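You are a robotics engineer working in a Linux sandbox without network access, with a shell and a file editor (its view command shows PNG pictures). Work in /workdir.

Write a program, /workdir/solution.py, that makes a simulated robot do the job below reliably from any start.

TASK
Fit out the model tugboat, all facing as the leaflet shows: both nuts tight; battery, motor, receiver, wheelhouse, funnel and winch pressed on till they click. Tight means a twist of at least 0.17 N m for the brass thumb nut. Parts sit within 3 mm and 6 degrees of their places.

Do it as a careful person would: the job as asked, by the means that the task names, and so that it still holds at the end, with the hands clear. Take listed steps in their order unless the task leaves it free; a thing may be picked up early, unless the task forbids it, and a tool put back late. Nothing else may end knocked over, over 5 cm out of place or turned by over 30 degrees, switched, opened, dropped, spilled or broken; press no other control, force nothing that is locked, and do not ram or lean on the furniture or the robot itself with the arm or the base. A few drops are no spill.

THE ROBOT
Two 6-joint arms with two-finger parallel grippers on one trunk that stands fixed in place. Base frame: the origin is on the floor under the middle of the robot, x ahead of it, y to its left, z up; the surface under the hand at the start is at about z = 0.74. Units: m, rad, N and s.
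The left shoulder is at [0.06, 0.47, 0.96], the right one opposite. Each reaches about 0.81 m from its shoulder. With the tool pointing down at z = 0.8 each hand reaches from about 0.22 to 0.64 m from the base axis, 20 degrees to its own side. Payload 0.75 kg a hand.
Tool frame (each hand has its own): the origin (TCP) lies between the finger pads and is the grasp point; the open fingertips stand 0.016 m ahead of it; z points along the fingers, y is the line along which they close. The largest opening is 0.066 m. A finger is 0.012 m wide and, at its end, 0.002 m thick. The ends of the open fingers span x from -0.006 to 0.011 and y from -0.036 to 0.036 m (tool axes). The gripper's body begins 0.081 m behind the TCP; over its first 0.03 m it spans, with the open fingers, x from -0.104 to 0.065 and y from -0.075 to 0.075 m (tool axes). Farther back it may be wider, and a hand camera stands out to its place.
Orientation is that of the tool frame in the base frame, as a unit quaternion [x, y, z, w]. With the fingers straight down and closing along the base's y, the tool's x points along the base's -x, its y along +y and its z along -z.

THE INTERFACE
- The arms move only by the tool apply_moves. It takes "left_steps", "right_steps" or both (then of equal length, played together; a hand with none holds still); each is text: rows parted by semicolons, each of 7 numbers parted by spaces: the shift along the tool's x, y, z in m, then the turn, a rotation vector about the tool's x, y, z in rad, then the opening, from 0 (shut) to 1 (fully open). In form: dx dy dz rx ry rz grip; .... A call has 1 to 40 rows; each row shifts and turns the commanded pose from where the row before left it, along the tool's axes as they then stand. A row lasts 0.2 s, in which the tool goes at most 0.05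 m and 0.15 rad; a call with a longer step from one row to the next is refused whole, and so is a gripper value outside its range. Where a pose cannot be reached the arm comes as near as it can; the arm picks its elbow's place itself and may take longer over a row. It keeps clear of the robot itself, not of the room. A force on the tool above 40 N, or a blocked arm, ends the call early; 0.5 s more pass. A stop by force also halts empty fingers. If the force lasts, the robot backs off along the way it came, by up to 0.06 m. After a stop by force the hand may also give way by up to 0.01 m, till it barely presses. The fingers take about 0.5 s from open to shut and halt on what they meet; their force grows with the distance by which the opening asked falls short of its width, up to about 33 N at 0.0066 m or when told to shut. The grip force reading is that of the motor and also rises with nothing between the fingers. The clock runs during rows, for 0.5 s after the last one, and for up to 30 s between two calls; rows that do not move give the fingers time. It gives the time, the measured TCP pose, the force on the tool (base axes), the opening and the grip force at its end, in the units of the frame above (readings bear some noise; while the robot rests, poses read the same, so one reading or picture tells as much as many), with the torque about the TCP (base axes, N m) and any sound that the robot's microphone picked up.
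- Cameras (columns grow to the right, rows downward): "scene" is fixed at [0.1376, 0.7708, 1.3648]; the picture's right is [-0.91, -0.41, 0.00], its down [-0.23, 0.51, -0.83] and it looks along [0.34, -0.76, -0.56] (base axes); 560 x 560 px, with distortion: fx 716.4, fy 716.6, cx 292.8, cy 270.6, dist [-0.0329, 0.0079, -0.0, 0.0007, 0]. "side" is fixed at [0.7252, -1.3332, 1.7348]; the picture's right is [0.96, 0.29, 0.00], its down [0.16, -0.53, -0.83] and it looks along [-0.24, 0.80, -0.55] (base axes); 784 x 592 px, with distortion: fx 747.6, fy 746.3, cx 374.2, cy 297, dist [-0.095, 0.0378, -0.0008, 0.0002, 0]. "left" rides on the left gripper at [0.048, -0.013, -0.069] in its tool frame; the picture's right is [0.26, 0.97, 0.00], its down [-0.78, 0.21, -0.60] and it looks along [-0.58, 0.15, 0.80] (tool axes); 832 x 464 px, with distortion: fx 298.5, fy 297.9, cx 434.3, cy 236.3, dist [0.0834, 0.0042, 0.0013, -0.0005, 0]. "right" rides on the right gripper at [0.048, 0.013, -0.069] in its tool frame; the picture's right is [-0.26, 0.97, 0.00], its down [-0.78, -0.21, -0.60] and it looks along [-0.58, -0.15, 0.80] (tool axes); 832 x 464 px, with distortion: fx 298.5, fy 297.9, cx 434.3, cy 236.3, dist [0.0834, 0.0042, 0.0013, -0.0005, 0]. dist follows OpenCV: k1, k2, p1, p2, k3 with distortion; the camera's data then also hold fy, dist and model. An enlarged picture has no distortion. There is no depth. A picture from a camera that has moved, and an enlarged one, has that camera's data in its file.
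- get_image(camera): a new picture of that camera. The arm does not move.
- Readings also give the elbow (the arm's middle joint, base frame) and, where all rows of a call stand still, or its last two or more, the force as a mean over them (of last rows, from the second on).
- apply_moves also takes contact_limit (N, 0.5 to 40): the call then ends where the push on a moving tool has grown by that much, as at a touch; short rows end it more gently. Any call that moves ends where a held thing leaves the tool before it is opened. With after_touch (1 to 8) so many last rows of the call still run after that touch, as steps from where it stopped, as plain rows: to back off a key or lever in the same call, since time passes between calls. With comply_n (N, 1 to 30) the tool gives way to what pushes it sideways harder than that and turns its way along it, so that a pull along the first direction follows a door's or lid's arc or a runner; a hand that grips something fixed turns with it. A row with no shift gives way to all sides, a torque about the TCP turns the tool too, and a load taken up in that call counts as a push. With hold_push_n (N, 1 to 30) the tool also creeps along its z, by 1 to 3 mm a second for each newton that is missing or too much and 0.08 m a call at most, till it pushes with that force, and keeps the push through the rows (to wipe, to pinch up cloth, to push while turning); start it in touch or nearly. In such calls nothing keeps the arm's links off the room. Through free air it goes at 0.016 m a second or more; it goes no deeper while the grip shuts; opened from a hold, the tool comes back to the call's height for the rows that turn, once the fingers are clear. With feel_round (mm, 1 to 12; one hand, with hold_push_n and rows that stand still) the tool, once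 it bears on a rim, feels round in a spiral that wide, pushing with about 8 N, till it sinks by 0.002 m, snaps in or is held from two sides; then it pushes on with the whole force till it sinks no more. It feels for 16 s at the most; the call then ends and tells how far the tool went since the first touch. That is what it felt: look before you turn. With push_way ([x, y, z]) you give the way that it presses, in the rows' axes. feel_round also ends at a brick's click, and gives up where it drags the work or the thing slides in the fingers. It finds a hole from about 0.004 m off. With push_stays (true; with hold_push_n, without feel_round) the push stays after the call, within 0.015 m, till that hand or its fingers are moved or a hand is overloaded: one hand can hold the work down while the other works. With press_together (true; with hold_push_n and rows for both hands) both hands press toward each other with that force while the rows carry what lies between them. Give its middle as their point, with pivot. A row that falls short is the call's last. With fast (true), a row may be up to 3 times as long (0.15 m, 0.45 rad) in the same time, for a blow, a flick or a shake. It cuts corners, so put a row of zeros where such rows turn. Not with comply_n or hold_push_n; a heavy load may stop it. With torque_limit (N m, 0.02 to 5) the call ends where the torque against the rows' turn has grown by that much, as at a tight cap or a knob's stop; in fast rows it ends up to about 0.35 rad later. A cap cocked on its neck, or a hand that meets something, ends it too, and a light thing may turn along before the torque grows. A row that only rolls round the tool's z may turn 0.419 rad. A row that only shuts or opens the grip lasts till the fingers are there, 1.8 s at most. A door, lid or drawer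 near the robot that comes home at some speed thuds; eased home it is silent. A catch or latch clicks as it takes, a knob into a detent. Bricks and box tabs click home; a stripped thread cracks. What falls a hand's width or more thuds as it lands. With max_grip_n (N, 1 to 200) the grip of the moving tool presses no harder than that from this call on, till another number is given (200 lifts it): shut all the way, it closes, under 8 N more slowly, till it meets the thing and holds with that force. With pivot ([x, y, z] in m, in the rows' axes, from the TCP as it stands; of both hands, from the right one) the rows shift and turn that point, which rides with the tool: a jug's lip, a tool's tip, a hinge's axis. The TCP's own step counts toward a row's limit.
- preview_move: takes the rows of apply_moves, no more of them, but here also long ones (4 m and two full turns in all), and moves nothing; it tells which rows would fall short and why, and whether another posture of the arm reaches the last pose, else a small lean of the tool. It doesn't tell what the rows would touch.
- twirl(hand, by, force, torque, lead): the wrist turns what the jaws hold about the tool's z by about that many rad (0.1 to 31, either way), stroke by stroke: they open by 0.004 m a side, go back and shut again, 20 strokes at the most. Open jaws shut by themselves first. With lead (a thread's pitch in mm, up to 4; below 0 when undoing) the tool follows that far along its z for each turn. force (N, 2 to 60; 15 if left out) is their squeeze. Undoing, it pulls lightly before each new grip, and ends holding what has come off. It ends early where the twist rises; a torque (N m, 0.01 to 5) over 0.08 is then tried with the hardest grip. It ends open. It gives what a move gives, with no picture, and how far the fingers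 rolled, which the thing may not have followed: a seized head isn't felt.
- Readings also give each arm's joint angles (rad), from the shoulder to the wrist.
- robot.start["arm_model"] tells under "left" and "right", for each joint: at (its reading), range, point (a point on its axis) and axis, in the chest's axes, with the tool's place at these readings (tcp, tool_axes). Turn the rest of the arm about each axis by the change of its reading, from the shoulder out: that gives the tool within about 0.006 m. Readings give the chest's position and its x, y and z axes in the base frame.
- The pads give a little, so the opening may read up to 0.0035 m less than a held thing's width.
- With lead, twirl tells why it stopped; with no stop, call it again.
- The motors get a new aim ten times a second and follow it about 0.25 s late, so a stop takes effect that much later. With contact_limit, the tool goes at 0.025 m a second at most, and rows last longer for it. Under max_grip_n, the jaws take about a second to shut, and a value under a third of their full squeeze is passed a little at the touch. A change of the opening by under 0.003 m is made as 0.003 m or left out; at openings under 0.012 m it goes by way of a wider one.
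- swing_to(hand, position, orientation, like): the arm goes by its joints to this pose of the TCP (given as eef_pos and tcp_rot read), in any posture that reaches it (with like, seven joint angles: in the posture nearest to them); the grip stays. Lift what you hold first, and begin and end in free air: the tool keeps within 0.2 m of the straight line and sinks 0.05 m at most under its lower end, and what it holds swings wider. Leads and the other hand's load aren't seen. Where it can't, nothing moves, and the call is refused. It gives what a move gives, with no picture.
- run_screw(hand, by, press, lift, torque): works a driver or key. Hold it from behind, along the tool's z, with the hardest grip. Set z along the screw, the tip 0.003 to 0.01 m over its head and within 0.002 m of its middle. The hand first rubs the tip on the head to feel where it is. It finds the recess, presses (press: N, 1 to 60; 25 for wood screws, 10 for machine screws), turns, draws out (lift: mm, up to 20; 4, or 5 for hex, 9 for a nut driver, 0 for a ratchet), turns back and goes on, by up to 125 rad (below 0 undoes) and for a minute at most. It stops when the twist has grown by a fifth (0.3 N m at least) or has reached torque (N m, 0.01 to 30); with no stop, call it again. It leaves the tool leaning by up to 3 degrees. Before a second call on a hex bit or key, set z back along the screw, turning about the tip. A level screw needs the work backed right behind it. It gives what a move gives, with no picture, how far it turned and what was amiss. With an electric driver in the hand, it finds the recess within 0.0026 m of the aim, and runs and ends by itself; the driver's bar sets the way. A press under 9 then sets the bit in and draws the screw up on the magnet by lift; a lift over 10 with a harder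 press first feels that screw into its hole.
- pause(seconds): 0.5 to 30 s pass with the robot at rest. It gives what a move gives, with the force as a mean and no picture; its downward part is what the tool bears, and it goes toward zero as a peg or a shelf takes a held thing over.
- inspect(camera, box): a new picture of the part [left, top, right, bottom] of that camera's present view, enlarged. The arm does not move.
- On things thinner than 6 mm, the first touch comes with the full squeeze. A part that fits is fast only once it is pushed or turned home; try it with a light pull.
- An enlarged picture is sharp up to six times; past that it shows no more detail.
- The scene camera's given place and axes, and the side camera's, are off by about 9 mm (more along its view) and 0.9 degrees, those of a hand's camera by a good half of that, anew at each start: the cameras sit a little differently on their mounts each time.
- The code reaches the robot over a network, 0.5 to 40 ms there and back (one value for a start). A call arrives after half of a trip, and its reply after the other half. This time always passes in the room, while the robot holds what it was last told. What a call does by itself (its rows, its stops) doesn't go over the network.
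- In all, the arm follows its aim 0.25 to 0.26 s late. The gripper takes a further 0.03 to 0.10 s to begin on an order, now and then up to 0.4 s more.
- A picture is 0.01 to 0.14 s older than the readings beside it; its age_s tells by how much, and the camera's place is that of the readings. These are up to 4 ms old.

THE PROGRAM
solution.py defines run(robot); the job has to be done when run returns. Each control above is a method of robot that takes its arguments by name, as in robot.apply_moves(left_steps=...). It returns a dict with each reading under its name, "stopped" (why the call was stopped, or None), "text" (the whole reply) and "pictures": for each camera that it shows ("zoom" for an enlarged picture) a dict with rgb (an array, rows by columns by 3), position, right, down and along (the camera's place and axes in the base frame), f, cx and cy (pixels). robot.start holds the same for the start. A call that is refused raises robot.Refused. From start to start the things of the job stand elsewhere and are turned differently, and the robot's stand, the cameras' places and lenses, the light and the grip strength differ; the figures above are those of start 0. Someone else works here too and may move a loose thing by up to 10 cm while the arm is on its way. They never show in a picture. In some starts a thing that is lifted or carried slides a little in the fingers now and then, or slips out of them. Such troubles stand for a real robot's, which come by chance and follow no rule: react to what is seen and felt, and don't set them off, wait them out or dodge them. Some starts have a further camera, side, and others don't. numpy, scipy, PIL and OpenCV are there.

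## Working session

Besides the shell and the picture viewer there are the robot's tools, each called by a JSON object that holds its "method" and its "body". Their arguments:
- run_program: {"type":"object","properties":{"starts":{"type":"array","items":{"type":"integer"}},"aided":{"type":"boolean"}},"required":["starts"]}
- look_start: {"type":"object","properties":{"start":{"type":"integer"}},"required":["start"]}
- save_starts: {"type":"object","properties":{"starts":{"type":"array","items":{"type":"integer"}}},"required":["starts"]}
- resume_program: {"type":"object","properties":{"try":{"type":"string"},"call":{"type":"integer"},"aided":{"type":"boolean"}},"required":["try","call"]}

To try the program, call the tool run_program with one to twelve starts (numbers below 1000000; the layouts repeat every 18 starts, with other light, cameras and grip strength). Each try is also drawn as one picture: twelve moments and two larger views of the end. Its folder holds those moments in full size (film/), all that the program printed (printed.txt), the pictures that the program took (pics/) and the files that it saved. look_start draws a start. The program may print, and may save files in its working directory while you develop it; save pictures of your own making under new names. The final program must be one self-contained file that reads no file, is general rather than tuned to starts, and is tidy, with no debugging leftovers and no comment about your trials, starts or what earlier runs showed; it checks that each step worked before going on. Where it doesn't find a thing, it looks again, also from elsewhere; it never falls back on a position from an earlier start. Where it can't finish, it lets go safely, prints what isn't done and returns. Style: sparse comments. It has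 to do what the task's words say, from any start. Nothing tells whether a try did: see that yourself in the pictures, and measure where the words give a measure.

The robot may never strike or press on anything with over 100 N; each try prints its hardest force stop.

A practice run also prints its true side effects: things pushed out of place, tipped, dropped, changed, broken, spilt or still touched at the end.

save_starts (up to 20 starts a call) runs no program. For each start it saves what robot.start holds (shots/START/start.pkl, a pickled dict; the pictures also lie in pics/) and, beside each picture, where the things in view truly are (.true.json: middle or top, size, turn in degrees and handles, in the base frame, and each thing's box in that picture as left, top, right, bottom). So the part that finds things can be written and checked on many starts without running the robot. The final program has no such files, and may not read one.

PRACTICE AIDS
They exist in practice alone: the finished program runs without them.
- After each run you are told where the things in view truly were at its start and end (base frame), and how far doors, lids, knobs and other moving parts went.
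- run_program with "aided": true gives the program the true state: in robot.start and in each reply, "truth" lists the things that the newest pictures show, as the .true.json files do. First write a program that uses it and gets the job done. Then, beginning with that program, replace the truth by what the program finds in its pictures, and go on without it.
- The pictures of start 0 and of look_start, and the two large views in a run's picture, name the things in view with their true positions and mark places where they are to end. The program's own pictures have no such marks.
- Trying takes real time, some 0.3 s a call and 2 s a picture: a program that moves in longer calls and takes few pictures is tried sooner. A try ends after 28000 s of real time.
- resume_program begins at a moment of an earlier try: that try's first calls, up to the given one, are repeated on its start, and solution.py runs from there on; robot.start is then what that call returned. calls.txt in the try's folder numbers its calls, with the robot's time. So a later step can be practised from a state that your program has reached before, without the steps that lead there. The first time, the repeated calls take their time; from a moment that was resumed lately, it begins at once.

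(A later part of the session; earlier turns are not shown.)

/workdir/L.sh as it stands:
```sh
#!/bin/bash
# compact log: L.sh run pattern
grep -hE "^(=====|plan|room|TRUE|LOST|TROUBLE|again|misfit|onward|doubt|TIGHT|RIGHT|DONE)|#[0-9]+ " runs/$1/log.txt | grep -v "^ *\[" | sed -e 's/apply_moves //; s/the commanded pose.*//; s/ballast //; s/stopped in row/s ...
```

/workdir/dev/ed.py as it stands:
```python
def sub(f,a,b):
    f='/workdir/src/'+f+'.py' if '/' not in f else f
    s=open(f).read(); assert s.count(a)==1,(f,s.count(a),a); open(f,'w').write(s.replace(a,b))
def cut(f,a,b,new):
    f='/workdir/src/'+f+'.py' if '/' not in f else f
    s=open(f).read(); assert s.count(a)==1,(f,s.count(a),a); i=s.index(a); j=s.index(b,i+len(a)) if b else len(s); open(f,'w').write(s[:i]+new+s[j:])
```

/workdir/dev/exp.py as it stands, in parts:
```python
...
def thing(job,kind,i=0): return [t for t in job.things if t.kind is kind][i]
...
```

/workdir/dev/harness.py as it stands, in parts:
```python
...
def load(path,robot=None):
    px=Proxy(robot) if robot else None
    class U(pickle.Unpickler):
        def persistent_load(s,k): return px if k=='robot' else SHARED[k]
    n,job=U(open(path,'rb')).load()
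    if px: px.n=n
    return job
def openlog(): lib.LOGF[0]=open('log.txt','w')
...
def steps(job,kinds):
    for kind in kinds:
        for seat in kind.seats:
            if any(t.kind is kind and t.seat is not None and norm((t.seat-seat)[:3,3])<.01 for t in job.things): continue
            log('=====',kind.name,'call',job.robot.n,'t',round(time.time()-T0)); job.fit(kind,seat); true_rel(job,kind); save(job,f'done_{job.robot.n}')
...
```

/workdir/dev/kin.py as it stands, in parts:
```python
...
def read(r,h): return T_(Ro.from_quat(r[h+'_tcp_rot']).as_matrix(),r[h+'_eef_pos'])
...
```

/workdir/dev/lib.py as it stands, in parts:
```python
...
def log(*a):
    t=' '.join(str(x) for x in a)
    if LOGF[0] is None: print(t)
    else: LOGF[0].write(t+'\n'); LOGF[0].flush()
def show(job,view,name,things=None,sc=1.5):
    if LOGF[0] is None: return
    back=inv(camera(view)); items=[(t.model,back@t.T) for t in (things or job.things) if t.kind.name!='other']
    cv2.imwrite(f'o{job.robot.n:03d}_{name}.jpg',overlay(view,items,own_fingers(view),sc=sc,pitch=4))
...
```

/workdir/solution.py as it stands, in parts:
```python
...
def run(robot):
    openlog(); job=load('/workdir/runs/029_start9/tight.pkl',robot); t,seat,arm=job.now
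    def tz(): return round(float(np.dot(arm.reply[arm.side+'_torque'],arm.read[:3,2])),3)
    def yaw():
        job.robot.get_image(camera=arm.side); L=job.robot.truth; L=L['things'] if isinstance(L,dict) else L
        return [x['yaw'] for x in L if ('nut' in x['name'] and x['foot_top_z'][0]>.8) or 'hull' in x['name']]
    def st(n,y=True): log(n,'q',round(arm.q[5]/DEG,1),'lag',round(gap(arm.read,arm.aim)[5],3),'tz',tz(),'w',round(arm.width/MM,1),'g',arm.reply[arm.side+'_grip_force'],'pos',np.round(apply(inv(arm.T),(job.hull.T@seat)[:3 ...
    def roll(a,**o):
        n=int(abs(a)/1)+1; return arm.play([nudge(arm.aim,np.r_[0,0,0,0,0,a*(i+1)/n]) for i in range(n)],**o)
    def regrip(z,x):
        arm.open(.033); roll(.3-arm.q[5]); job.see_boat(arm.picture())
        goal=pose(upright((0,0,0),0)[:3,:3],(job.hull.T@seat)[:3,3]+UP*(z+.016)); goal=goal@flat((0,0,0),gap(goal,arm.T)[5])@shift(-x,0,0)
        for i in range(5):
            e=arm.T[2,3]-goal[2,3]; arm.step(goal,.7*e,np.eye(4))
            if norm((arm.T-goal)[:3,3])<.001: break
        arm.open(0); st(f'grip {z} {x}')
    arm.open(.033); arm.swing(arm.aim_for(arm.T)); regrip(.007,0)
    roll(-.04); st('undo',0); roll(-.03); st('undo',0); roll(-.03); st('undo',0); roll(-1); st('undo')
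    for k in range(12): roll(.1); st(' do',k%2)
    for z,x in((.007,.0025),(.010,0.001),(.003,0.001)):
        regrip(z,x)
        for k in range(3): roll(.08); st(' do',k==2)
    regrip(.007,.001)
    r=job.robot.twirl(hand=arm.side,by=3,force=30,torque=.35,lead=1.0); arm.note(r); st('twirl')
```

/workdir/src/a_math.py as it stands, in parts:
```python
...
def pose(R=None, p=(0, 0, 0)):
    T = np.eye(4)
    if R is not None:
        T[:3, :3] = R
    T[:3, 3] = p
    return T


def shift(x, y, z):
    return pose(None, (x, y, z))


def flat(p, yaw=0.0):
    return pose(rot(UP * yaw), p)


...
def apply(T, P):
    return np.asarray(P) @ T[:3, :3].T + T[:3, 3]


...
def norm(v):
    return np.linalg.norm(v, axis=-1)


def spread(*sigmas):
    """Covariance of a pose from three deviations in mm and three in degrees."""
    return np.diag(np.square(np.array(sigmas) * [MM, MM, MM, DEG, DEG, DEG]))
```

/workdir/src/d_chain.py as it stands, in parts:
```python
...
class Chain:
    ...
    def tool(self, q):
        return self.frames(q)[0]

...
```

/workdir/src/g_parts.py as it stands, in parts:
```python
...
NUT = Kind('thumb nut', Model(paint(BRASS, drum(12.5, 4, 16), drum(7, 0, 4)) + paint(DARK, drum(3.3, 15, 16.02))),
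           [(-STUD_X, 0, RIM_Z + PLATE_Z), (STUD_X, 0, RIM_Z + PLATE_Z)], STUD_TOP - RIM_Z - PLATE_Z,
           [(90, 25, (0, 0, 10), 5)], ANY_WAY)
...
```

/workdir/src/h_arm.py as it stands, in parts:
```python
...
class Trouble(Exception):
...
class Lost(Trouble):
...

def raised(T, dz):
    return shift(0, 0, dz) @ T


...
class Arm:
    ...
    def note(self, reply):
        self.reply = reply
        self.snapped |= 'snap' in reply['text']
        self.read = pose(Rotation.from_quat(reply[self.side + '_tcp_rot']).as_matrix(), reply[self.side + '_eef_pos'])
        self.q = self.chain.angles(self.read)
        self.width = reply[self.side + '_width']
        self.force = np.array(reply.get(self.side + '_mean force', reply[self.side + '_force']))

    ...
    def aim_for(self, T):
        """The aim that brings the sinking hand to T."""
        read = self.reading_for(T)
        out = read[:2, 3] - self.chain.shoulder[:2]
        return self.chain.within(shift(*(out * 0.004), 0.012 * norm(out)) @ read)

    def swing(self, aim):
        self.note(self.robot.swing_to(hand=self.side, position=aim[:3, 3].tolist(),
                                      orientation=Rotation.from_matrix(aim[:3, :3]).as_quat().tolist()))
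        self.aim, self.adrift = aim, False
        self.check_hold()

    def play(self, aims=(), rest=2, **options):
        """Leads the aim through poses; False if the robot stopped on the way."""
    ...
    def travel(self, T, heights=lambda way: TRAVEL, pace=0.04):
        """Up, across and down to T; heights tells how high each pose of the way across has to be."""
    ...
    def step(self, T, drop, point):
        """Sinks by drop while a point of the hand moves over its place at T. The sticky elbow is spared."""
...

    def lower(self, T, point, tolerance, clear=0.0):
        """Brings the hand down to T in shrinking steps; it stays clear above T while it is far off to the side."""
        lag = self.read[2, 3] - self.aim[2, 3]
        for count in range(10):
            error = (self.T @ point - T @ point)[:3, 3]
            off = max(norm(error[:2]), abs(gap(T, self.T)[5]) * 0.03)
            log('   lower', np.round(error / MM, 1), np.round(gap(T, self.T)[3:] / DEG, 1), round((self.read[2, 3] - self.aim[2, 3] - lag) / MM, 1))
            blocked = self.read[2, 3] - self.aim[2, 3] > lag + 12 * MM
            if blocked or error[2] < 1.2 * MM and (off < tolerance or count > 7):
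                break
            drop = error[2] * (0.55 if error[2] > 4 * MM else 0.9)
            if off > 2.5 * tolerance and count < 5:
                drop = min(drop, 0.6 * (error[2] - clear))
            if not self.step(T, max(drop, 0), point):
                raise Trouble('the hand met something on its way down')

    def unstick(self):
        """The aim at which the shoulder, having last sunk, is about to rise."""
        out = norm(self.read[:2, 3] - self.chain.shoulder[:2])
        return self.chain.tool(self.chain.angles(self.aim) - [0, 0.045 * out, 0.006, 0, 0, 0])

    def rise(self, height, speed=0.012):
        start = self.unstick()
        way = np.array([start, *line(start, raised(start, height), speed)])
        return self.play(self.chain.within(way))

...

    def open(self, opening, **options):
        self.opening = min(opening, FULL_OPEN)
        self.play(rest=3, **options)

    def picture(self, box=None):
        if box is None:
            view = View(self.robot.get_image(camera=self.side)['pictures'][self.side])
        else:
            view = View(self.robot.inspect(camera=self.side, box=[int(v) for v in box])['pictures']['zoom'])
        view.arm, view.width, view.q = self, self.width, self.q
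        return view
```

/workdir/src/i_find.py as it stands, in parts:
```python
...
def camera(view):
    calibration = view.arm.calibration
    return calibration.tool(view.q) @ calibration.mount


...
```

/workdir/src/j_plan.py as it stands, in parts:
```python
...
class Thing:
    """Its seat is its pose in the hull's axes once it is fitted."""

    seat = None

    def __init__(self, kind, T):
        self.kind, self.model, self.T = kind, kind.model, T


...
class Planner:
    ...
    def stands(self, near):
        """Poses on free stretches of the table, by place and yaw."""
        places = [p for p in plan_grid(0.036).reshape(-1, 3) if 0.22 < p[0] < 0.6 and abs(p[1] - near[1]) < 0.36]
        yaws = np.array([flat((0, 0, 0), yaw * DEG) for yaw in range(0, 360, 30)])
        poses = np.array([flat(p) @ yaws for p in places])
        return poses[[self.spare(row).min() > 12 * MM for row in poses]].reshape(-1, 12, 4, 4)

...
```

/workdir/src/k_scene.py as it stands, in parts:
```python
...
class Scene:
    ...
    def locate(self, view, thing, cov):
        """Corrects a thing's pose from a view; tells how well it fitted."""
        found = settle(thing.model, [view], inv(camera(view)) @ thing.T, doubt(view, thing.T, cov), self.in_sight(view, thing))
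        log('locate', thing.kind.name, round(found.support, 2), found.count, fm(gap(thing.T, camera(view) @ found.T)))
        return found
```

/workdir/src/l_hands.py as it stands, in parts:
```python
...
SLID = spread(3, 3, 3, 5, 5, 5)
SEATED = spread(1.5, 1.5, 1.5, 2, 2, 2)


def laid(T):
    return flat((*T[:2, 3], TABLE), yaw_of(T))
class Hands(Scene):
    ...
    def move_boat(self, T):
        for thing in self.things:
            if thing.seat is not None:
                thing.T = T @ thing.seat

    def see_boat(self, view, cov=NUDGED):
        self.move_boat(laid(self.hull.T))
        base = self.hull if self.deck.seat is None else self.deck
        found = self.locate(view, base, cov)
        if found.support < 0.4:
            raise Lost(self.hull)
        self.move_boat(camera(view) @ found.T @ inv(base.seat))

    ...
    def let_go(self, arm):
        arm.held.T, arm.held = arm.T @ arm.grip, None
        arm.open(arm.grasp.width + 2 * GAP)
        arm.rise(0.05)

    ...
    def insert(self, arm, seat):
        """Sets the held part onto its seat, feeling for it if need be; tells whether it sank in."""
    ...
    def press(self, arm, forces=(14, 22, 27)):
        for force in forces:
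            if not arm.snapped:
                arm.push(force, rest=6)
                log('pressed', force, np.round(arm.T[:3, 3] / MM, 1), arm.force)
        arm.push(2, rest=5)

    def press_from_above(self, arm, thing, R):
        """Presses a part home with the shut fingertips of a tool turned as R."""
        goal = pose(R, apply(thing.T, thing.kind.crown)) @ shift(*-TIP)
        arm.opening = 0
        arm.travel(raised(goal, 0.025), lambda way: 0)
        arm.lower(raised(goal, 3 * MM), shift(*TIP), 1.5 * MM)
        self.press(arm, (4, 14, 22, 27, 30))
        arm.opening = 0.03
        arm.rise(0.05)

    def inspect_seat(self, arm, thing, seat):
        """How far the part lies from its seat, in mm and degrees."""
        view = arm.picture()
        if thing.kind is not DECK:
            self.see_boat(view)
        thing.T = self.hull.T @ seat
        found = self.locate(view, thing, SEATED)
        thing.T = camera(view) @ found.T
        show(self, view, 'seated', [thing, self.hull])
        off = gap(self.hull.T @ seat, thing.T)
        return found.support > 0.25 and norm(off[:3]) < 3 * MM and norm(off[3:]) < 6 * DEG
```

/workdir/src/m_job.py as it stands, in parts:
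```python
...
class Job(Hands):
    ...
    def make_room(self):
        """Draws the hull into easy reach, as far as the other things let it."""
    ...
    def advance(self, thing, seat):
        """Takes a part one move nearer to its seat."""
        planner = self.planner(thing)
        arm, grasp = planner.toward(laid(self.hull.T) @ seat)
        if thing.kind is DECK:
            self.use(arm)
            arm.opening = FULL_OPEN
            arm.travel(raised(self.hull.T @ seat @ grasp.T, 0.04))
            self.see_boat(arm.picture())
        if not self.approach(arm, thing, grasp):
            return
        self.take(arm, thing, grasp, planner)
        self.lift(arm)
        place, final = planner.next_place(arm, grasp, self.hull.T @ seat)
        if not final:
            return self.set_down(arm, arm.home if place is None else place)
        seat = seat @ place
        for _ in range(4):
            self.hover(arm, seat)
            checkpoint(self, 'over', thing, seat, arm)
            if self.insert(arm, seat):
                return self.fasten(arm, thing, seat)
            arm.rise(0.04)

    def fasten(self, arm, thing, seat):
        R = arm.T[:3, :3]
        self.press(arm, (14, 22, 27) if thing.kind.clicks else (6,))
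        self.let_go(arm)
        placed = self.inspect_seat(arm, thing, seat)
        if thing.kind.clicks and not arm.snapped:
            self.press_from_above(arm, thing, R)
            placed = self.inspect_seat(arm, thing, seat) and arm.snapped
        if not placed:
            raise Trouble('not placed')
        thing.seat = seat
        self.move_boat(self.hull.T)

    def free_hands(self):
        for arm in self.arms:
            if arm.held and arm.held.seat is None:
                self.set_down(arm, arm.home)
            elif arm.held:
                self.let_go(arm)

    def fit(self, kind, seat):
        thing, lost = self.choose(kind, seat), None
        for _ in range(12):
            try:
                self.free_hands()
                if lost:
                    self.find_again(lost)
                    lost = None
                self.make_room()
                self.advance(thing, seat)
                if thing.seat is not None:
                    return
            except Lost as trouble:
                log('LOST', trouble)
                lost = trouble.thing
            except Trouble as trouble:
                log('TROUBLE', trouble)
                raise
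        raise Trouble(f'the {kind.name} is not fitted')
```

```bash
cd /workdir; python3 - <<'EOF'
s=open('solution.py').read()
i=s.index("    roll(-.04)")
s=s[:i]+'''    def tw(t):
        r=job.robot.twirl(hand=arm.side,by=2,force=30,torque=t,lead=1.0); arm.note(r); st('twirl'); arm.opening=arm.width; arm.swing(arm.aim_for(raised(arm.T,.002)))
    roll(-1); st('undo'); roll(1.6,torque_limit=.3); st('own .3'); regrip(.007,0); roll(.8,torque_limit=.4); st('own .4'); regrip(.007,0); roll(.8); st('own free')
    regrip(.007,0); roll(-1); st('undo'); 
    for t in(.25,.3,.35,.45,.6,1.0):
        regrip(.007,0); tw(t)
'''
open('solution.py','w').write(s)
EOF
```

```text
(no output)
```

{"method": "resume_program", "body": {"try": "029_start9", "call": 403, "aided": true}}

```text
start 9: the program crashed; ended at 996 s after 116 calls; force stops 0; side effects: none; picture: runs/031_start9/film.png
truly, at the start (base frame, m): open tugboat hull middle [0.47, -0.06, 0.788], turned -91.0 degrees; green tugboat deck middle [0.296, -0.069, 0.754], turned -88.0 degrees; blue rudder servo middle [0.283, -0.298, 0.754], turned 17.0 degrees; ballast bar middle [0.449, -0.301, 0.748], turned 49.0 degrees; ballast bar middle [0.349, -0.351, 0.748], turned 159.0 degrees; yellow battery pack middle [0.372, 0.206, 0.754], turned 106.0 degrees; drive motor middle [0.463, 0.168, 0.755], turned -158.0 degrees; red radio receiver middle [0.272, 0.192, 0.748], turned -170.0 degrees; brass thumb nut middle [0.454, -0.404, 0.748], turned 151.0 degrees; brass thumb nut middle [0.6, -0.292, 0.748], turned -151.0 degrees; white wheelhouse middle [0.598, 0.023, 0.762], turned -84.0 degrees; orange funnel middle [0.286, -0.411, 0.761], turned 67.0 degrees; towing winch middle [0.621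, -0.137, 0.753], turned -159.0 degrees; capstan drum middle [0.443, -0.49, 0.778], turned -90.0 degrees; planked capstan base middle [0.453, -0.65, 0.798], turned -90.0 degrees
truly, at the end (base frame, m): open tugboat hull middle [0.371, -0.094, 0.788], turned -87.0 degrees; green tugboat deck middle [0.371, -0.093, 0.836], turned -87.0 degrees; brass thumb nut middle [0.454, -0.404, 0.748], turned 151.0 degrees; brass thumb nut middle [0.364, 0.027, 0.834], turned -15.0 degrees; white wheelhouse middle [0.598, 0.023, 0.762], turned -84.0 degrees; orange funnel middle [0.286, -0.411, 0.761], turned 67.0 degrees; towing winch middle [0.621, -0.137, 0.753], turned -159.0 degrees; capstan drum middle [0.443, -0.49, 0.778], turned -90.0 degrees; brass crown nut middle [0.313, -0.68, 0.748], turned 90.0 degrees; planked capstan base middle [0.453, -0.65, 0.798], turned -90.0 degrees; tugboat leaflet middle [0.772, -0.025, 0.873], turned -87.0 degrees
Traceback (most recent call last):
  File "solution.py", line 25, in run
    regrip(.007,0); tw(t)
    ~~~~~~^^^^^^^^
  File "solution.py", line 13, in regrip
    arm.open(.033); roll(.3-arm.q[5]); job.see_boat(arm.picture())
                                       ~~~~~~~~~~~~^^^^^^^^^^^^^^^
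  File "/workdir/src/l_hands.py", line 30, in see_boat
    raise Lost(self.hull)
lib.Lost: the hull is not where it was
```

```bash
cd /workdir; grep -v locate runs/031_start9/log.txt | cut -c1-250
```

```text
grip 0.007 0 q 17.4 lag 0.001 tz -0.014 w 23.6 g 30.6 pos [ 0.5  0.1 22.1] [-90.0, -3.0]
undo q -39.4 lag -0.009 tz 0.048 w 23.6 g 30.9 pos [ 0.5 -0.1 22.3] [-90.0, 53.0]
  #418 apply_moves {'torque_limit': 0.3} | stopped in row 11 (left hand): the torque grew by the amount asked; the commanded pose is now the measured one
own .3 q 36.5 lag 0.0 tz 0.138 w 23.6 g 31.4 pos [-0.6  0.  22.2] [-90.0, -12.0]
grip 0.007 0 q 17.4 lag 0.018 tz 0.063 w 23.4 g 30.8 pos [-0.3  0.6 21.1] [-90.0, -12.0]
own .4 q 61.8 lag 0.056 tz -0.237 w 23.3 g 30.8 pos [-4.5  0.5 21.1] [-90.0, -16.0]
grip 0.007 0 q 17.4 lag 0.021 tz -0.027 w 23.6 g 30.8 pos [ 0.3  0.2 22.2] [-91.0, -16.0]
own free q 61.5 lag 0.058 tz -0.257 w 23.3 g 30.8 pos [-4.3 -0.  22.2] [-91.0, -17.0]
grip 0.007 0 q 17.6 lag 0.015 tz 0.019 w 23.5 g 30.8 pos [-0.3  0.6 23.3] [-91.0, -17.0]
undo q -39.6 lag 0.008 tz 0.042 w 23.3 g 30.8 pos [-5.   0.4 23.1] [-91.0, 17.0]
grip 0.007 0 q 17.0 lag 0.013 tz 0.007 w 23.9 g 30.5 pos [-0.   0.4 23.8] [-91.0, 18.0]
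  #462 twirl {'hand': 'left', 'by': 2, 'force': 30, 'torque': 0.25, 'lead': 1.0} | fingers rolled: 0.681 strokes: 2 stopped: the twist at the wrist rose to the torque asked for
twirl q 30.2 lag -0.213 tz 0.022 w 37.5 g 0.1 pos [-1.6  0.6 24. ] [-91.0, -8.0]
grip 0.007 0 q 16.3 lag 0.01 tz -0.056 w 23.6 g 30.5 pos [-1.7  1.7 20. ] [-90.0, -8.0]
  #475 twirl {'hand': 'left', 'by': 2, 'force': 30, 'torque': 0.3, 'lead': 1.0} | fingers rolled: 0.192 strokes: 2 stopped: the twist at the wrist rose to the torque asked for
twirl q 42.7 lag -0.45 tz 0.019 w 37.1 g 0.0 pos [-3.9  1.7 20. ] [-90.0, -12.0]
grip 0.007 0 q 17.3 lag 0.004 tz -0.046 w 23.4 g 30.9 pos [-0.4  1.  19.2] [-90.0, -12.0]
  #488 twirl {'hand': 'left', 'by': 2, 'force': 30, 'torque': 0.35, 'lead': 1.0} | fingers rolled: 1.274 strokes: 2 stopped: the twist at the wrist rose to the torque asked for
twirl q 64.4 lag -0.804 tz -0.024 w 37.2 g 0.0 pos [-7.7 -4.1 19.5] [-91.0, -16.0]
grip 0.007 0 q 16.8 lag 0.005 tz -0.066 w 23.5 g 30.6 pos [-1.4  1.1 19.1] [-91.0, -16.0]
  #501 twirl {'hand': 'left', 'by': 2, 'force': 30, 'torque': 0.45, 'lead': 1.0} | fingers rolled: 1.326 strokes: 2 stopped: the grip shut on nothing
twirl q 98.7 lag -1.42 tz -0.01 w 0.0 g 24.4 pos [-8.1 -5.6 26.1] [-89.0, -18.0]
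grip 0.007 0 q 16.5 lag 0.014 tz 0.044 w 0.0 g 24.5 pos [ 6.5 21.  24.6] [-87.0, -15.0]
  #514 twirl {'hand': 'left', 'by': 2, 'force': 30, 'torque': 0.6, 'lead': 1.0} | fingers rolled: 0.0 strokes: 0 stopped: the jaws are shut, and hold nothing
twirl q 16.4 lag 0.014 tz 0.006 w 0.0 g 24.0 pos [ 5.  26.9 23.6] [-87.0, -15.0]
```

```bash
cd /workdir; cat > /tmp/e2.py <<'EOF'
import sys; sys.path.insert(0,'/workdir/dev')
from ed import *
sub('h_arm','''    def open(self, opening, **options):
''','''    def roll(self, angle, **options):
        return self.play([self.aim @ flat((0, 0, 0), angle * share / 3) for share in (1, 2, 3)], **options)

    def open(self, opening, **options):
''')
sub('h_arm','''def raised(T, dz):''','''def plumb(T, p):
    """The tool pose at p with the fingers straight down that is turned most like T."""
    return pose(rot(np.cross(UP, T[:3, 2])) @ T[:3, :3], p)


def raised(T, dz):''')
sub('j_plan','''    """Its seat is its pose in the hull's axes once it is fitted."""

    seat = None
''','''    """Its seat is its pose in the hull's axes once it is set in; it is done once it is also fast."""

    seat, done = None, False
''')
cut('l_hands','    def press_from_above(','    def inspect_seat(','''    def press_from_above(self, thing):
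        """Presses a part home with the shut fingertips."""
        arm = thing.arm
        goal = pose(self.hull.T[:3, :3] @ thing.tool[:3, :3], apply(thing.T, thing.kind.crown)) @ shift(*-TIP)
        arm.opening, arm.snapped = 0, False
        arm.travel(raised(goal, 0.025), lambda way: 0)
        arm.lower(raised(goal, 3 * MM), shift(*TIP), 1.5 * MM)
        self.press(arm, (4, 14, 22, 27, 30))
        arm.rise(0.05)
        arm.open(0.04)

    def grip_nut(self, nut, roll):
        """Takes a new grip on a nut on its stud; tells how high it stands."""
        arm = nut.arm
        arm.open(0.034)
        arm.roll(roll - arm.q[5])
        view = arm.picture()
        self.see_boat(view)
        nut.T = raised(nut.T, 3 * MM)
        found = self.locate(view, nut, ON_STUD)
        if found.support < 0.25:
            raise Lost(nut)
        seat = self.hull.T @ nut.seat
        height = np.clip(gap(seat, camera(view) @ found.T)[2], 0, NUT.depth)
        arm.lower(plumb(arm.T, apply(seat, TIP * UP + UP * (height + 7 * MM))), np.eye(4), 1.2 * MM)
        arm.open(0)
        log('nut', round(height / MM, 1), 'width', arm.width, np.round(apply(inv(arm.T), seat[:3, 3]) / MM, 1))
        if abs(arm.width - 0.024) > 2 * MM:
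            raise Trouble('the fingers missed the thumb nut')
        return height

    def tighten(self, nut):
        """Runs a nut down stroke by stroke. The last turns are short, as slipping pads walk off it."""
        arm = nut.arm
        for _ in range(14):
            height = self.grip_nut(nut, -2.7)
            if not arm.roll(5.4, torque_limit=0.13):
                if height < 3.5 * MM:
                    break
                arm.roll(-2.7 - arm.q[5])
        for _ in range(4):
            height = self.grip_nut(nut, np.clip(arm.q[5], -2.3, 2.3))
            stopped = not arm.roll(0.4, torque_limit=TWIST)
            twist = -np.dot(arm.reply[arm.side + '_torque'], arm.read[:3, 2])
            log('TIGHT', stopped, round(twist, 3))
            nut.done = height < 3.5 * MM and (stopped and 'torque' in arm.reply['stopped'] or twist > TWIST)
            if nut.done:
                break
        arm.open(0.034)
        arm.rise(0.05)

''')
sub('l_hands','''SEATED = spread(1.5, 1.5, 1.5, 2, 2, 2)
''','''SEATED = spread(1.5, 1.5, 1.5, 2, 2, 2)
ON_STUD = spread(0.6, 0.6, 3, 0.5, 0.5, 0.1)
TWIST = 0.25
''')
cut('l_hands','    def inspect_seat(',None,'''    def inspect_seat(self, arm, thing):
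        """Whether the part lies in its seat; a nut may stand higher."""
        view = arm.picture()
        if thing.kind is DECK:
            thing.T = self.hull.T @ thing.seat
        else:
            self.see_boat(view)
        seat = thing.T = raised(thing.T, 7 * MM * (thing.kind is NUT))
        found = self.locate(view, thing, SEATED)
        thing.T = camera(view) @ found.T
        show(self, view, 'seated', [thing, self.hull])
        off = gap(seat, thing.T)
        return found.support > 0.25 and norm(off[:3]) < 3 * MM and norm(off[3:]) < 6 * DEG
''')
sub('m_job','''                return self.fasten(arm, thing, seat)
''','''                self.press(arm, (14, 22, 27) if thing.kind.clicks else (4,))
                thing.seat, thing.arm, thing.tool = seat, arm, inv(self.hull.T) @ arm.T
                self.let_go(arm)
                placed = self.inspect_seat(arm, thing)
                thing.done = placed and thing.kind is not NUT and (arm.snapped or not thing.kind.clicks)
                return
''')
cut('m_job','    def fasten(','    def free_hands(','''    def fasten(self, thing):
        arm = thing.arm
        self.use(arm)
        arm.opening = 0.04
        arm.travel(raised(self.hull.T @ thing.tool, 0.045), lambda way: 0 if norm(way[0, :2, 3] - way[-1, :2, 3]) < 0.03 else TRAVEL)
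        if thing.kind is NUT:
            return self.tighten(thing)
        self.see_boat(arm.picture())
        self.press_from_above(thing)
        thing.done = self.inspect_seat(arm, thing) and (arm.snapped or not thing.kind.clicks)
        if not thing.done:
            raise Trouble('not placed')

''')
sub('m_job','''                self.make_room()
                self.advance(thing, seat)
                if thing.seat is not None:
                    return
''','''                if thing.seat is None:
                    self.make_room()
                    self.advance(thing, seat)
                else:
                    self.fasten(thing)
                if thing.done:
                    return self.move_boat(self.hull.T)
''')
sub('g_parts','''[(-STUD_X, 0, RIM_Z + PLATE_Z), (STUD_X, 0, RIM_Z + PLATE_Z)], STUD_TOP - RIM_Z - PLATE_Z,''','''[(x, 0, RIM_Z + PLATE_Z) for x in (-STUD_X, STUD_X)], STUD_TOP - RIM_Z - PLATE_Z,''')
EOF
python3 /tmp/e2.py; cat > solution.py <<'EOF'
import sys; sys.path.insert(0,'/workdir/dev')
from harness import *
def run(robot):
    openlog(); job=load('/workdir/runs/024_start9/done_274.pkl',robot); steps(job,KINDS)
EOF
```

```text
(no output)
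```

{"method": "resume_program", "body": {"try": "024_start9", "call": 274, "aided": true}}

```text
start 9: the program crashed; ended at 828 s after 142 calls; force stops 0; side effects: none; picture: runs/032_start9/film.png
truly, at the start (base frame, m): open tugboat hull middle [0.47, -0.06, 0.788], turned -91.0 degrees; green tugboat deck middle [0.296, -0.069, 0.754], turned -88.0 degrees; blue rudder servo middle [0.283, -0.298, 0.754], turned 17.0 degrees; ballast bar middle [0.449, -0.301, 0.748], turned 49.0 degrees; ballast bar middle [0.349, -0.351, 0.748], turned 159.0 degrees; yellow battery pack middle [0.372, 0.206, 0.754], turned 106.0 degrees; drive motor middle [0.463, 0.168, 0.755], turned -158.0 degrees; red radio receiver middle [0.272, 0.192, 0.748], turned -170.0 degrees; brass thumb nut middle [0.454, -0.404, 0.748], turned 151.0 degrees; brass thumb nut middle [0.6, -0.292, 0.748], turned -151.0 degrees; white wheelhouse middle [0.598, 0.023, 0.762], turned -84.0 degrees; orange funnel middle [0.286, -0.411, 0.761], turned 67.0 degrees; towing winch middle [0.621, -0.137, 0.753], turned -159.0 degrees; capstan drum middle [0.443, -0.49, 0.778], turned -90.0 degrees; planked capstan base middle [0.453, -0.65, 0.798], turned -90.0 degrees
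truly, at the end (base frame, m): open tugboat hull middle [0.381, -0.064, 0.788], turned -89.0 degrees; green tugboat deck middle [0.38, -0.064, 0.836], turned -89.0 degrees; brass thumb nut middle [0.454, -0.404, 0.748], turned 151.0 degrees; brass thumb nut middle [0.38, 0.057, 0.835], turned 59.0 degrees; white wheelhouse middle [0.598, 0.023, 0.762], turned -84.0 degrees; orange funnel middle [0.286, -0.411, 0.761], turned 67.0 degrees; towing winch middle [0.621, -0.137, 0.753], turned -159.0 degrees; capstan drum middle [0.443, -0.49, 0.778], turned -90.0 degrees; brass crown nut middle [0.313, -0.68, 0.748], turned 90.0 degrees; planked capstan base middle [0.453, -0.65, 0.798], turned -90.0 degrees; tugboat leaflet middle [0.772, -0.025, 0.873], turned -87.0 degrees
Traceback (most recent call last):
  File "solution.py", line 4, in run
    openlog(); job=load('/workdir/runs/024_start9/done_274.pkl',robot); steps(job,KINDS)
                                                                        ~~~~~^^^^^^^^^^^
  File "/workdir/dev/harness.py", line 68, in steps
    log('=====',kind.name,'call',job.robot.n,'t',round(time.time()-T0)); job.fit(kind,seat); true_rel(job,kind); save(job,f'done_{job.robot.n}')
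                                                                         ~~~~~~~^^^^^^^^^^^
  File "/workdir/src/m_job.py", line 124, in fit
    self.fasten(thing)
    ~~~~~~~~~~~^^^^^^^
  File "/workdir/src/m_job.py", line 98, in fasten
    return self.tighten(thing)
           ~~~~~~~~~~~~^^^^^^^
  File "/workdir/src/l_hands.py", line 234, in tighten
    height = self.grip_nut(nut, -2.7)
  File "/workdir/src/l_hands.py", line 227, in grip_nut
    raise Trouble('the fingers missed the thumb nut')
lib.Trouble: the fingers missed the thumb nut
```

```bash
cd /workdir; ./L.sh 032_start9; grep -E "^nut" runs/032_start9/log.txt
```

```text
===== thumb nut call 274 t 0 | plan thumb nut right w 25 tilt 10 skew 0 cost 0.2 4.4 | onward 17.2 4.4 | plan thumb nut left w 25 tilt 0 skew 0 cost 0.0 0.3 | onward 0.5 inf | #381 {'torque_limit': 0.13} | stop 15 (left hand): the torque grew by the amount asked; | TIGHT False 0.065 | TIGHT False 0.031 | TIGHT False 0.026 | TIGHT False -0.0 | TROUBLE the fingers missed the thumb nut | 
nut 4.1 width 0.0236 [-0.3 -0.2 24.7]
nut 4.6 width 0.0238 [-0.1 -0.1 23.3]
nut 3.8 width 0.0238 [ 0.7 -0.4 20.6]
nut 3.2 width 0.0237 [ 0.4 -0.6 20.7]
nut 2.2 width 0.0234 [-0.1  0.1 20.1]
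nut 1.5 width 0.0235 [ 0.5 -0.8 17.6]
nut 2.7 width 0.0235 [-0.3 -0.9 17.8]
nut 1.6 width 0.0235 [-0.6 -0.6 17.3]
nut 1.8 width 0.0235 [-1.1 -0.6 17.3]
nut 2.7 width 0.0235 [-0.9 -0.2 18.3]
nut 1.2 width 0.0 [-0.9  0.  37.8]
```

```bash
cd /workdir; sed -n '/over_/,$p' runs/032_start9/log.txt | cut -c1-110 | tail -n +8 | head -90
```

```text
   lower [-0.8  0.1 -6.7] [-0.9 -0.9 -0.1] -9.0
   lower [-0.7  0.  -6.8] [-0.4 -0.5  0.1] -9.1
   lower [-0.7  0.  -6.9] [-0.5 -0.4  0.1] -9.2
at [-0.04  0.76  6.14  0.52 -0.41 -0.13] [ 0.8  -2.25  2.1 ]
at [-0.07  0.64  6.14  0.44 -0.33 -0.22] [-0.21 -0.41  4.28]
at [-0.07  0.64  6.14  0.44 -0.33 -0.22] [-0.21 -0.41  4.28]
pressed 4 [385.2  57.  852.1] [-1.18  0.4   4.92]
locate deck 0.87 328 [-0.61 -0.01  1.06 -0.06 -0.31 -0.  ]
locate thumb nut 0.7 54 [-0.48  0.21 -1.32  0.17 -1.17 -0.02]
locate deck 0.91 425 [ 0.12  0.04  0.77 -0.05 -0.24 -0.  ]
locate thumb nut 0.75 57 [-0.01  0.56  1.09 -0.   -0.08  0.  ]
   lower [ 0.5  4.4 45.1] [-0.9  2.7 -0. ] 0.0
   lower [-0.5  0.3 21.9] [0.3 2.  0. ] 1.7
   lower [0.6 0.8 9.6] [ 0.4  1.4 -0.1] 1.5
   lower [-0.2  1.5  3.3] [ 0.6  0.9 -0. ] 0.4
   lower [-1.3  0.5 -0.1] [0.4 0.5 0. ] 0.0
   lower [-1.4  0.6 -2.5] [0.3 0.4 0.1] -2.4
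   lower [-0.6 -0.2 -2.4] [0.4 0.5 0.1] -2.3
nut 4.1 width 0.0236 [-0.3 -0.2 24.7]
locate deck 0.88 451 [-1.    0.12  1.19 -0.06 -0.44  0.07]
locate thumb nut 0.59 72 [ 0.02  0.38  1.57 -0.01 -0.11 -0.  ]
   lower [-0.4 -1.3 -4.4] [0.4 0.3 0. ] 0.0
   lower [-0.3 -1.4 -4.4] [ 0.4  0.3 -0. ] 0.0
   lower [ 0.4 -0.2 -4.2] [-0.   0.2 -0. ] 0.2
nut 4.6 width 0.0238 [-0.1 -0.1 23.3]
locate deck 0.87 456 [-1.72 -0.84  1.35 -0.13 -0.45  0.64]
locate thumb nut 0.58 74 [-0.06  0.45  0.82 -0.04 -0.1  -0.  ]
   lower [ 2.8 -0.6 -4.3] [-0.2  0.1  0. ] 0.0
   lower [ 1.2  1.8 -6.2] [-0.5 -0.5 -0.4] -1.8
   lower [-0.4  0.3 -6.2] [-0.2 -0.7 -0. ] -2.0
nut 3.8 width 0.0238 [ 0.7 -0.4 20.6]
locate deck 0.87 455 [-1.49 -0.81  1.16 -0.01 -0.32  0.27]
locate thumb nut 0.6 69 [-0.12  0.41  0.17 -0.01 -0.12 -0.  ]
   lower [ 1.3 -3.4 -4.4] [ 0.2 -0.1  0. ] 0.0
   lower [-0.4  0.  -5.4] [-0.4 -0.8  0.2] -1.0
nut 3.2 width 0.0237 [ 0.4 -0.6 20.7]
locate deck 0.88 430 [-1.29 -1.14  1.12 -0.12 -0.43  0.33]
locate thumb nut 0.59 74 [-0.    0.46 -0.85 -0.05 -0.07 -0.  ]
   lower [ 1.2 -0.5 -4.1] [-0.5 -0.6  0. ] 0.0
   lower [ 1.4 -0.7 -4.1] [-0.5 -0.6 -0.3] 0.0
   lower [ 1.2 -0.3 -4.7] [-0.5 -0.6 -0.3] -0.6
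nut 2.2 width 0.0234 [-0.1  0.1 20.1]
locate deck 0.88 433 [-1.38 -0.64  1.17 -0.18 -0.39  0.44]
locate thumb nut 0.59 73 [-0.19  0.57 -1.5  -0.04 -0.11 -0.01]
   lower [ 1.8 -0.3 -4.3] [-0.4 -0.8 -0. ] 0.0
   lower [ 1.9 -0.4 -4.3] [-0.2 -0.6 -0.2] 0.0
   lower [ 0.6  1.1 -7.2] [-0.5 -1.  -0.2] -2.9
   lower [ 0.6  1.1 -7.2] [-0.4 -0.8 -0.2] -3.0
   lower [-0.9 -0.1 -6.9] [-0.4 -0.6  0. ] -2.7
nut 1.5 width 0.0235 [ 0.5 -0.8 17.6]
  #381 apply_moves {'torque_limit': 0.13} | stopped in row 15 (left hand): the torque grew by the amount asked
locate deck 0.6 406 [ 0.73 -0.36 -0.08  0.13  0.05  0.57]
locate thumb nut 0.63 78 [ 0.31 -0.05 -0.34  0.11 -0.03  0.01]
   lower [ 1.8 -0.4 -8. ] [ 0.1  0.  -0. ] 0.0
   lower [ 1.7 -0.3 -8. ] [ 0.2  0.1 -0.1] 0.0
   lower [ 1.7 -0.2 -8. ] [ 0.2  0.1 -0.1] 0.0
   lower [ 0.6  0.9 -8.1] [-0.3  0.2 -0. ] -0.0
nut 2.7 width 0.0235 [-0.3 -0.9 17.8]
TIGHT False 0.065
locate deck 0.5 410 [ 0.12 -1.87  0.25 -0.09  0.09 -0.54]
locate thumb nut 0.71 77 [ 0.79 -0.43 -1.42  0.07 -0.01  0.02]
   lower [-0.1  1.  -7.3] [-0.4  0.3 -0. ] 0.0
nut 1.6 width 0.0235 [-0.6 -0.6 17.3]
TIGHT False 0.031
locate deck 0.58 388 [ 0.4   0.25  0.57 -0.01 -0.04  0.14]
locate thumb nut 0.73 77 [ 0.61 -0.47 -1.24 -0.02  0.03  0.01]
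   lower [-0.5  1.2 -7.5] [-0.3  0.6  0. ] 0.0
   lower [-0.4  0.9 -7.4] [-0.3  0.5  0.4] 0.0
nut 1.8 width 0.0235 [-1.1 -0.6 17.3]
TIGHT False 0.026
locate deck 0.56 404 [ 0.17  0.64 -0.17  0.07 -0.25  0.28]
locate thumb nut 0.71 75 [ 0.3  -0.12 -0.26  0.04  0.15  0.  ]
   lower [ 0.   0.8 -7.4] [-0.1  0.4 -0. ] 0.0
nut 2.7 width 0.0235 [-0.9 -0.2 18.3]
TIGHT False -0.0
locate deck 0.87 360 [-2.39 -0.85  1.   -0.1  -0.31  0.05]
locate thumb nut 0.67 61 [-0.06 -0.63 -1.84  0.09 -0.06 -0.  ]
   lower [-1.1  2.2 33.4] [-1.3  1.4  0. ] 0.0
   lower [ 1.5  0.4 26.8] [ 0.6  2.1 -0.1] 11.7
   lower [-0.2 -0.4 14.8] [ 0.7  1.5 -0. ] 14.6
nut 1.2 width 0.0 [-0.9  0.  37.8]
TROUBLE the fingers missed the thumb nut
```

```bash
cd /workdir; cat > /tmp/e3.py <<'EOF'
import sys; sys.path.insert(0,'/workdir/dev')
from ed import *
cut('h_arm','    def lower(','    def unstick(','''    def lower(self, T, point, tolerance, clear=0.0):
        """Brings the hand down to T in shrinking steps, or till it is held up.
        It stays clear above T while it is far off to the side."""
        owed = -15 * MM
        for count in range(10):
            error = (self.T @ point - T @ point)[:3, 3]
            off = max(norm(error[:2]), abs(gap(T, self.T)[5]) * 0.03)
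            log('   lower', np.round(error / MM, 1), np.round(gap(T, self.T)[3:] / DEG, 1), round(owed / MM, 1))
            if owed > 8 * MM or error[2] < 1.2 * MM and (off < tolerance or count > 7):
                break
            drop = max(error[2], 0) * (0.55 if error[2] > 4 * MM else 0.9)
            if off > 2.5 * tolerance and count < 5:
                drop = np.clip(0.6 * (error[2] - clear), 0, drop)
            before = self.read[2, 3]
            if not self.step(T, drop, point):
                raise Trouble('the hand met something on its way down')
            owed = 0 if before - self.read[2, 3] > 1.5 * MM else owed + drop

''')
sub('l_hands','''        arm.open(0.034)
        arm.roll(roll - arm.q[5])
''','''        arm.open(0.034)
        if arm.T[2, 3] < nut.T[2, 3] + 0.022:
            arm.rise(0.012)
        arm.roll(roll - arm.q[5])
''')
sub('l_hands','''        nut.T = raised(nut.T, 3 * MM)
''','''        nut.T = raised(nut.T, 4 * MM)
''')
sub('l_hands','''        arm.lower(plumb(arm.T, apply(seat, TIP * UP + UP * (height + 7 * MM))), np.eye(4), 1.2 * MM)
''','''        nut.T = raised(seat, height)
        arm.lower(plumb(arm.T, apply(nut.T, UP * (TIP[2] + 8 * MM))), np.eye(4), 1.4 * MM)
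''')
cut('l_hands','''        arm = nut.arm
        for _ in range(14):''','''        arm.open(0.034)
        arm.rise(0.05)''','''        arm, snug = nut.arm, False
        for _ in range(20):
            height = self.grip_nut(nut, np.clip(arm.q[5], -2.3, 2.3) if snug else -2.7)
            if not snug:
                snug = not arm.roll(5.4, torque_limit=0.13)
                continue
            arm.roll(0.4, torque_limit=TWIST)
            twist = -np.dot(arm.reply[arm.side + '_torque'], arm.read[:3, 2])
            log('TIGHT', arm.reply['stopped'], round(twist, 3))
            snug = twist > 0.09
            if 'torque' in str(arm.reply['stopped']) or twist > TWIST:
                nut.done, snug = height < 3.5 * MM, False
                if nut.done:
                    break
                arm.roll(-2.7 - arm.q[5])
''')
EOF
python3 /tmp/e3.py
```

```text
(no output)
```

{"method": "resume_program", "body": {"try": "024_start9", "call": 274, "aided": true}}

```text
start 9: the program crashed; ended at 1982 s after 599 calls; force stops 0; side effects: tg nut1 is still touched; picture: runs/033_start9/film.png
truly, at the start (base frame, m): open tugboat hull middle [0.47, -0.06, 0.788], turned -91.0 degrees; green tugboat deck middle [0.296, -0.069, 0.754], turned -88.0 degrees; blue rudder servo middle [0.283, -0.298, 0.754], turned 17.0 degrees; ballast bar middle [0.449, -0.301, 0.748], turned 49.0 degrees; ballast bar middle [0.349, -0.351, 0.748], turned 159.0 degrees; yellow battery pack middle [0.372, 0.206, 0.754], turned 106.0 degrees; drive motor middle [0.463, 0.168, 0.755], turned -158.0 degrees; red radio receiver middle [0.272, 0.192, 0.748], turned -170.0 degrees; brass thumb nut middle [0.454, -0.404, 0.748], turned 151.0 degrees; brass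 thumb nut middle [0.6, -0.292, 0.748], turned -151.0 degrees; white wheelhouse middle [0.598, 0.023, 0.762], turned -84.0 degrees; orange funnel middle [0.286, -0.411, 0.761], turned 67.0 degrees; towing winch middle [0.621, -0.137, 0.753], turned -159.0 degrees; capstan drum middle [0.443, -0.49, 0.778], turned -90.0 degrees; planked capstan base middle [0.453, -0.65, 0.798], turned -90.0 degrees
truly, at the end (base frame, m): open tugboat hull middle [0.38, -0.064, 0.788], turned -89.0 degrees; green tugboat deck middle [0.379, -0.065, 0.836], turned -89.0 degrees; brass thumb nut middle [0.454, -0.404, 0.748], turned 151.0 degrees; brass thumb nut middle [0.378, 0.056, 0.834], turned -132.0 degrees; white wheelhouse middle [0.598, 0.023, 0.762], turned -84.0 degrees; orange funnel middle [0.286, -0.411, 0.761], turned 67.0 degrees; towing winch middle [0.621, -0.137, 0.753], turned -159.0 degrees; capstan drum middle [0.443, -0.49, 0.778], turned -90.0 degrees; brass crown nut middle [0.313, -0.68, 0.748], turned 90.0 degrees; planked capstan base middle [0.453, -0.65, 0.798], turned -90.0 degrees; tugboat leaflet middle [0.772, -0.025, 0.873], turned -87.0 degrees
Traceback (most recent call last):
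  File "solution.py", line 4, in run
    openlog(); job=load('/workdir/runs/024_start9/done_274.pkl',robot); steps(job,KINDS)
                                                                        ~~~~~^^^^^^^^^^^
  File "/workdir/dev/harness.py", line 68, in steps
    log('=====',kind.name,'call',job.robot.n,'t',round(time.time()-T0)); job.fit(kind,seat); true_rel(job,kind); save(job,f'done_{job.robot.n}')
                                                                         ~~~~~~~^^^^^^^^^^^
  File "/workdir/src/m_job.py", line 124, in fit
    self.fasten(thing)
    ~~~~~~~~~~~^^^^^^^
  File "/workdir/src/m_job.py", line 98, in fasten
    return self.tighten(thing)
           ~~~~~~~~~~~~^^^^^^^
  File "/workdir/src/l_hands.py", line 237, in tighten
    height = self.grip_nut(nut, np.clip(arm.q[5], -2.3, 2.3) if snug else -2.7)
  File "/workdir/src/l_hands.py", line 230, in grip_nut
    raise Trouble('the fingers missed the thumb nut')
lib.Trouble: the fingers missed the thumb nut
```

```bash
cd /workdir; ./L.sh 033_start9; grep -E "^nut" runs/033_start9/log.txt
```

```text
===== thumb nut call 274 t 0 | plan thumb nut right w 25 tilt 10 skew 0 cost 0.2 4.4 | onward 16.0 4.4 | plan thumb nut left w 25 tilt 0 skew 0 cost 0.0 0.3 | onward 0.4 inf | #308 {} | stop 8 (left hand): the held thing left the tool; | LOST the thumb nut is not where it was | again [(np.float64(0.5971585403530492), array([[1. , 0. , 0. , 0.252], | plan thumb nut left w 25 tilt 0 skew 0 cost 0.1 0.3 | onward 0.4 inf | #335 feel | the left : [0.0021, -0.0045, -0.0096] stop 2 (left hand): sank; | TROUBLE the fingers missed the thumb nut | 
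nut 0.3 width 0.0234 [-0.3 -0.7 23.2]
nut 0.0 width 0.0234 [ 1.1 -0.1 21.1]
nut 0.0 width 0.0236 [ 1.6 -1.  21.7]
nut 0.0 width 0.0238 [ 1.1 -0.1 22.4]
nut 0.0 width 0.0239 [ 1.1  0.4 18.9]
nut 0.0 width 0.0238 [ 0.9  0.  23.6]
nut 0.0 width 0.0236 [ 0.5  0.6 24.1]
nut 0.0 width 0.0234 [ 0.9  0.4 23.1]
nut 0.0 width 0.0234 [ 1.2  0.1 22.3]
nut 0.0 width 0.0234 [ 0.3  0.2 22.6]
nut 0.0 width 0.0236 [ 0.9  0.4 22.3]
nut 0.0 width 0.0238 [ 0.2  0.4 22.6]
nut 0.0 width 0.0239 [ 0.1  1.1 22.6]
nut 0.0 width 0.0238 [-0.2  0.7 22.5]
nut 0.0 width 0.0236 [ 0.7  0.5 21.7]
nut 0.0 width 0.0234 [-0.   0.5 22.6]
nut 0.0 width 0.0234 [ 0.4  0.6 22.4]
nut 0.0 width 0.0235 [-0.4  0.3 22.5]
nut 0.0 width 0.0237 [ 0.4 -0.1 22.3]
nut 0.0 width 0.0239 [ 0.1 -0.7 21.8]
nut 0.0 width 0.0239 [ 0.6 -0.2 23.4]
nut 0.0 width 0.0236 [ 1.7  0.  20.7]
nut 0.0 width 0.0234 [ 0.6  0.4 22.5]
nut 0.0 width 0.0234 [ 0.4  0.8 24.2]
nut 0.0 width 0.0234 [ 0.2  1.3 21.5]
nut 0.0 width 0.0236 [ 0.6  0.2 23.7]
nut 0.0 width 0.0236 [ 1.2  0.  18.9]
nut 0.0 width 0.0239 [ 0.3  0.8 20.8]
nut 0.0 width 0.0239 [ 1.8  0.3 22.8]
nut 0.0 width 0.0237 [-0.  -0.1 24.4]
nut 0.0 width 0.0235 [-0.   0.4 21.3]
nut 0.0 width 0.0235 [ 0.7  0.3 23.6]
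nut 0.0 width 0.0234 [ 0.6  0.4 20.6]
nut 0.0 width 0.0236 [ 0.3 -0.3 23.4]
nut 0.0 width 0.0238 [ 0.6  0.5 21.1]
nut 0.0 width 0.0238 [ 1.1  0.3 23.5]
nut 0.0 width 0.0237 [-0.2  0.7 20.8]
nut 0.0 width 0.0236 [ 0.9  0.5 21.5]
nut 0.0 width 0.0236 [ 1.2 -0.1 20.9]
nut 0.0 width 0.0234 [ 0.6  1.3 24.8]
nut 0.0 width 0.0233 [ 0.6 -0.2 23.3]
nut 0.0 width 0.0238 [-0.2 -0.  24. ]
nut 0.0 width 0.0239 [ 1.   0.1 20.1]
nut 0.0 width 0.0237 [ 0.4  0.3 24.7]
nut 0.0 width 0.0236 [-0.8  0.6 23.2]
nut 0.0 width 0.0234 [-0.7  0.3 22.4]
nut 0.0 width 0.0236 [ 0.8  0.4 21.6]
nut 0.0 width 0.0235 [ 1.1 -0.2 24.3]
nut 0.0 width 0.0236 [-0.2  0.8 21.2]
nut 0.0 width 0.0 [-2.7  0.5 32.7]
```

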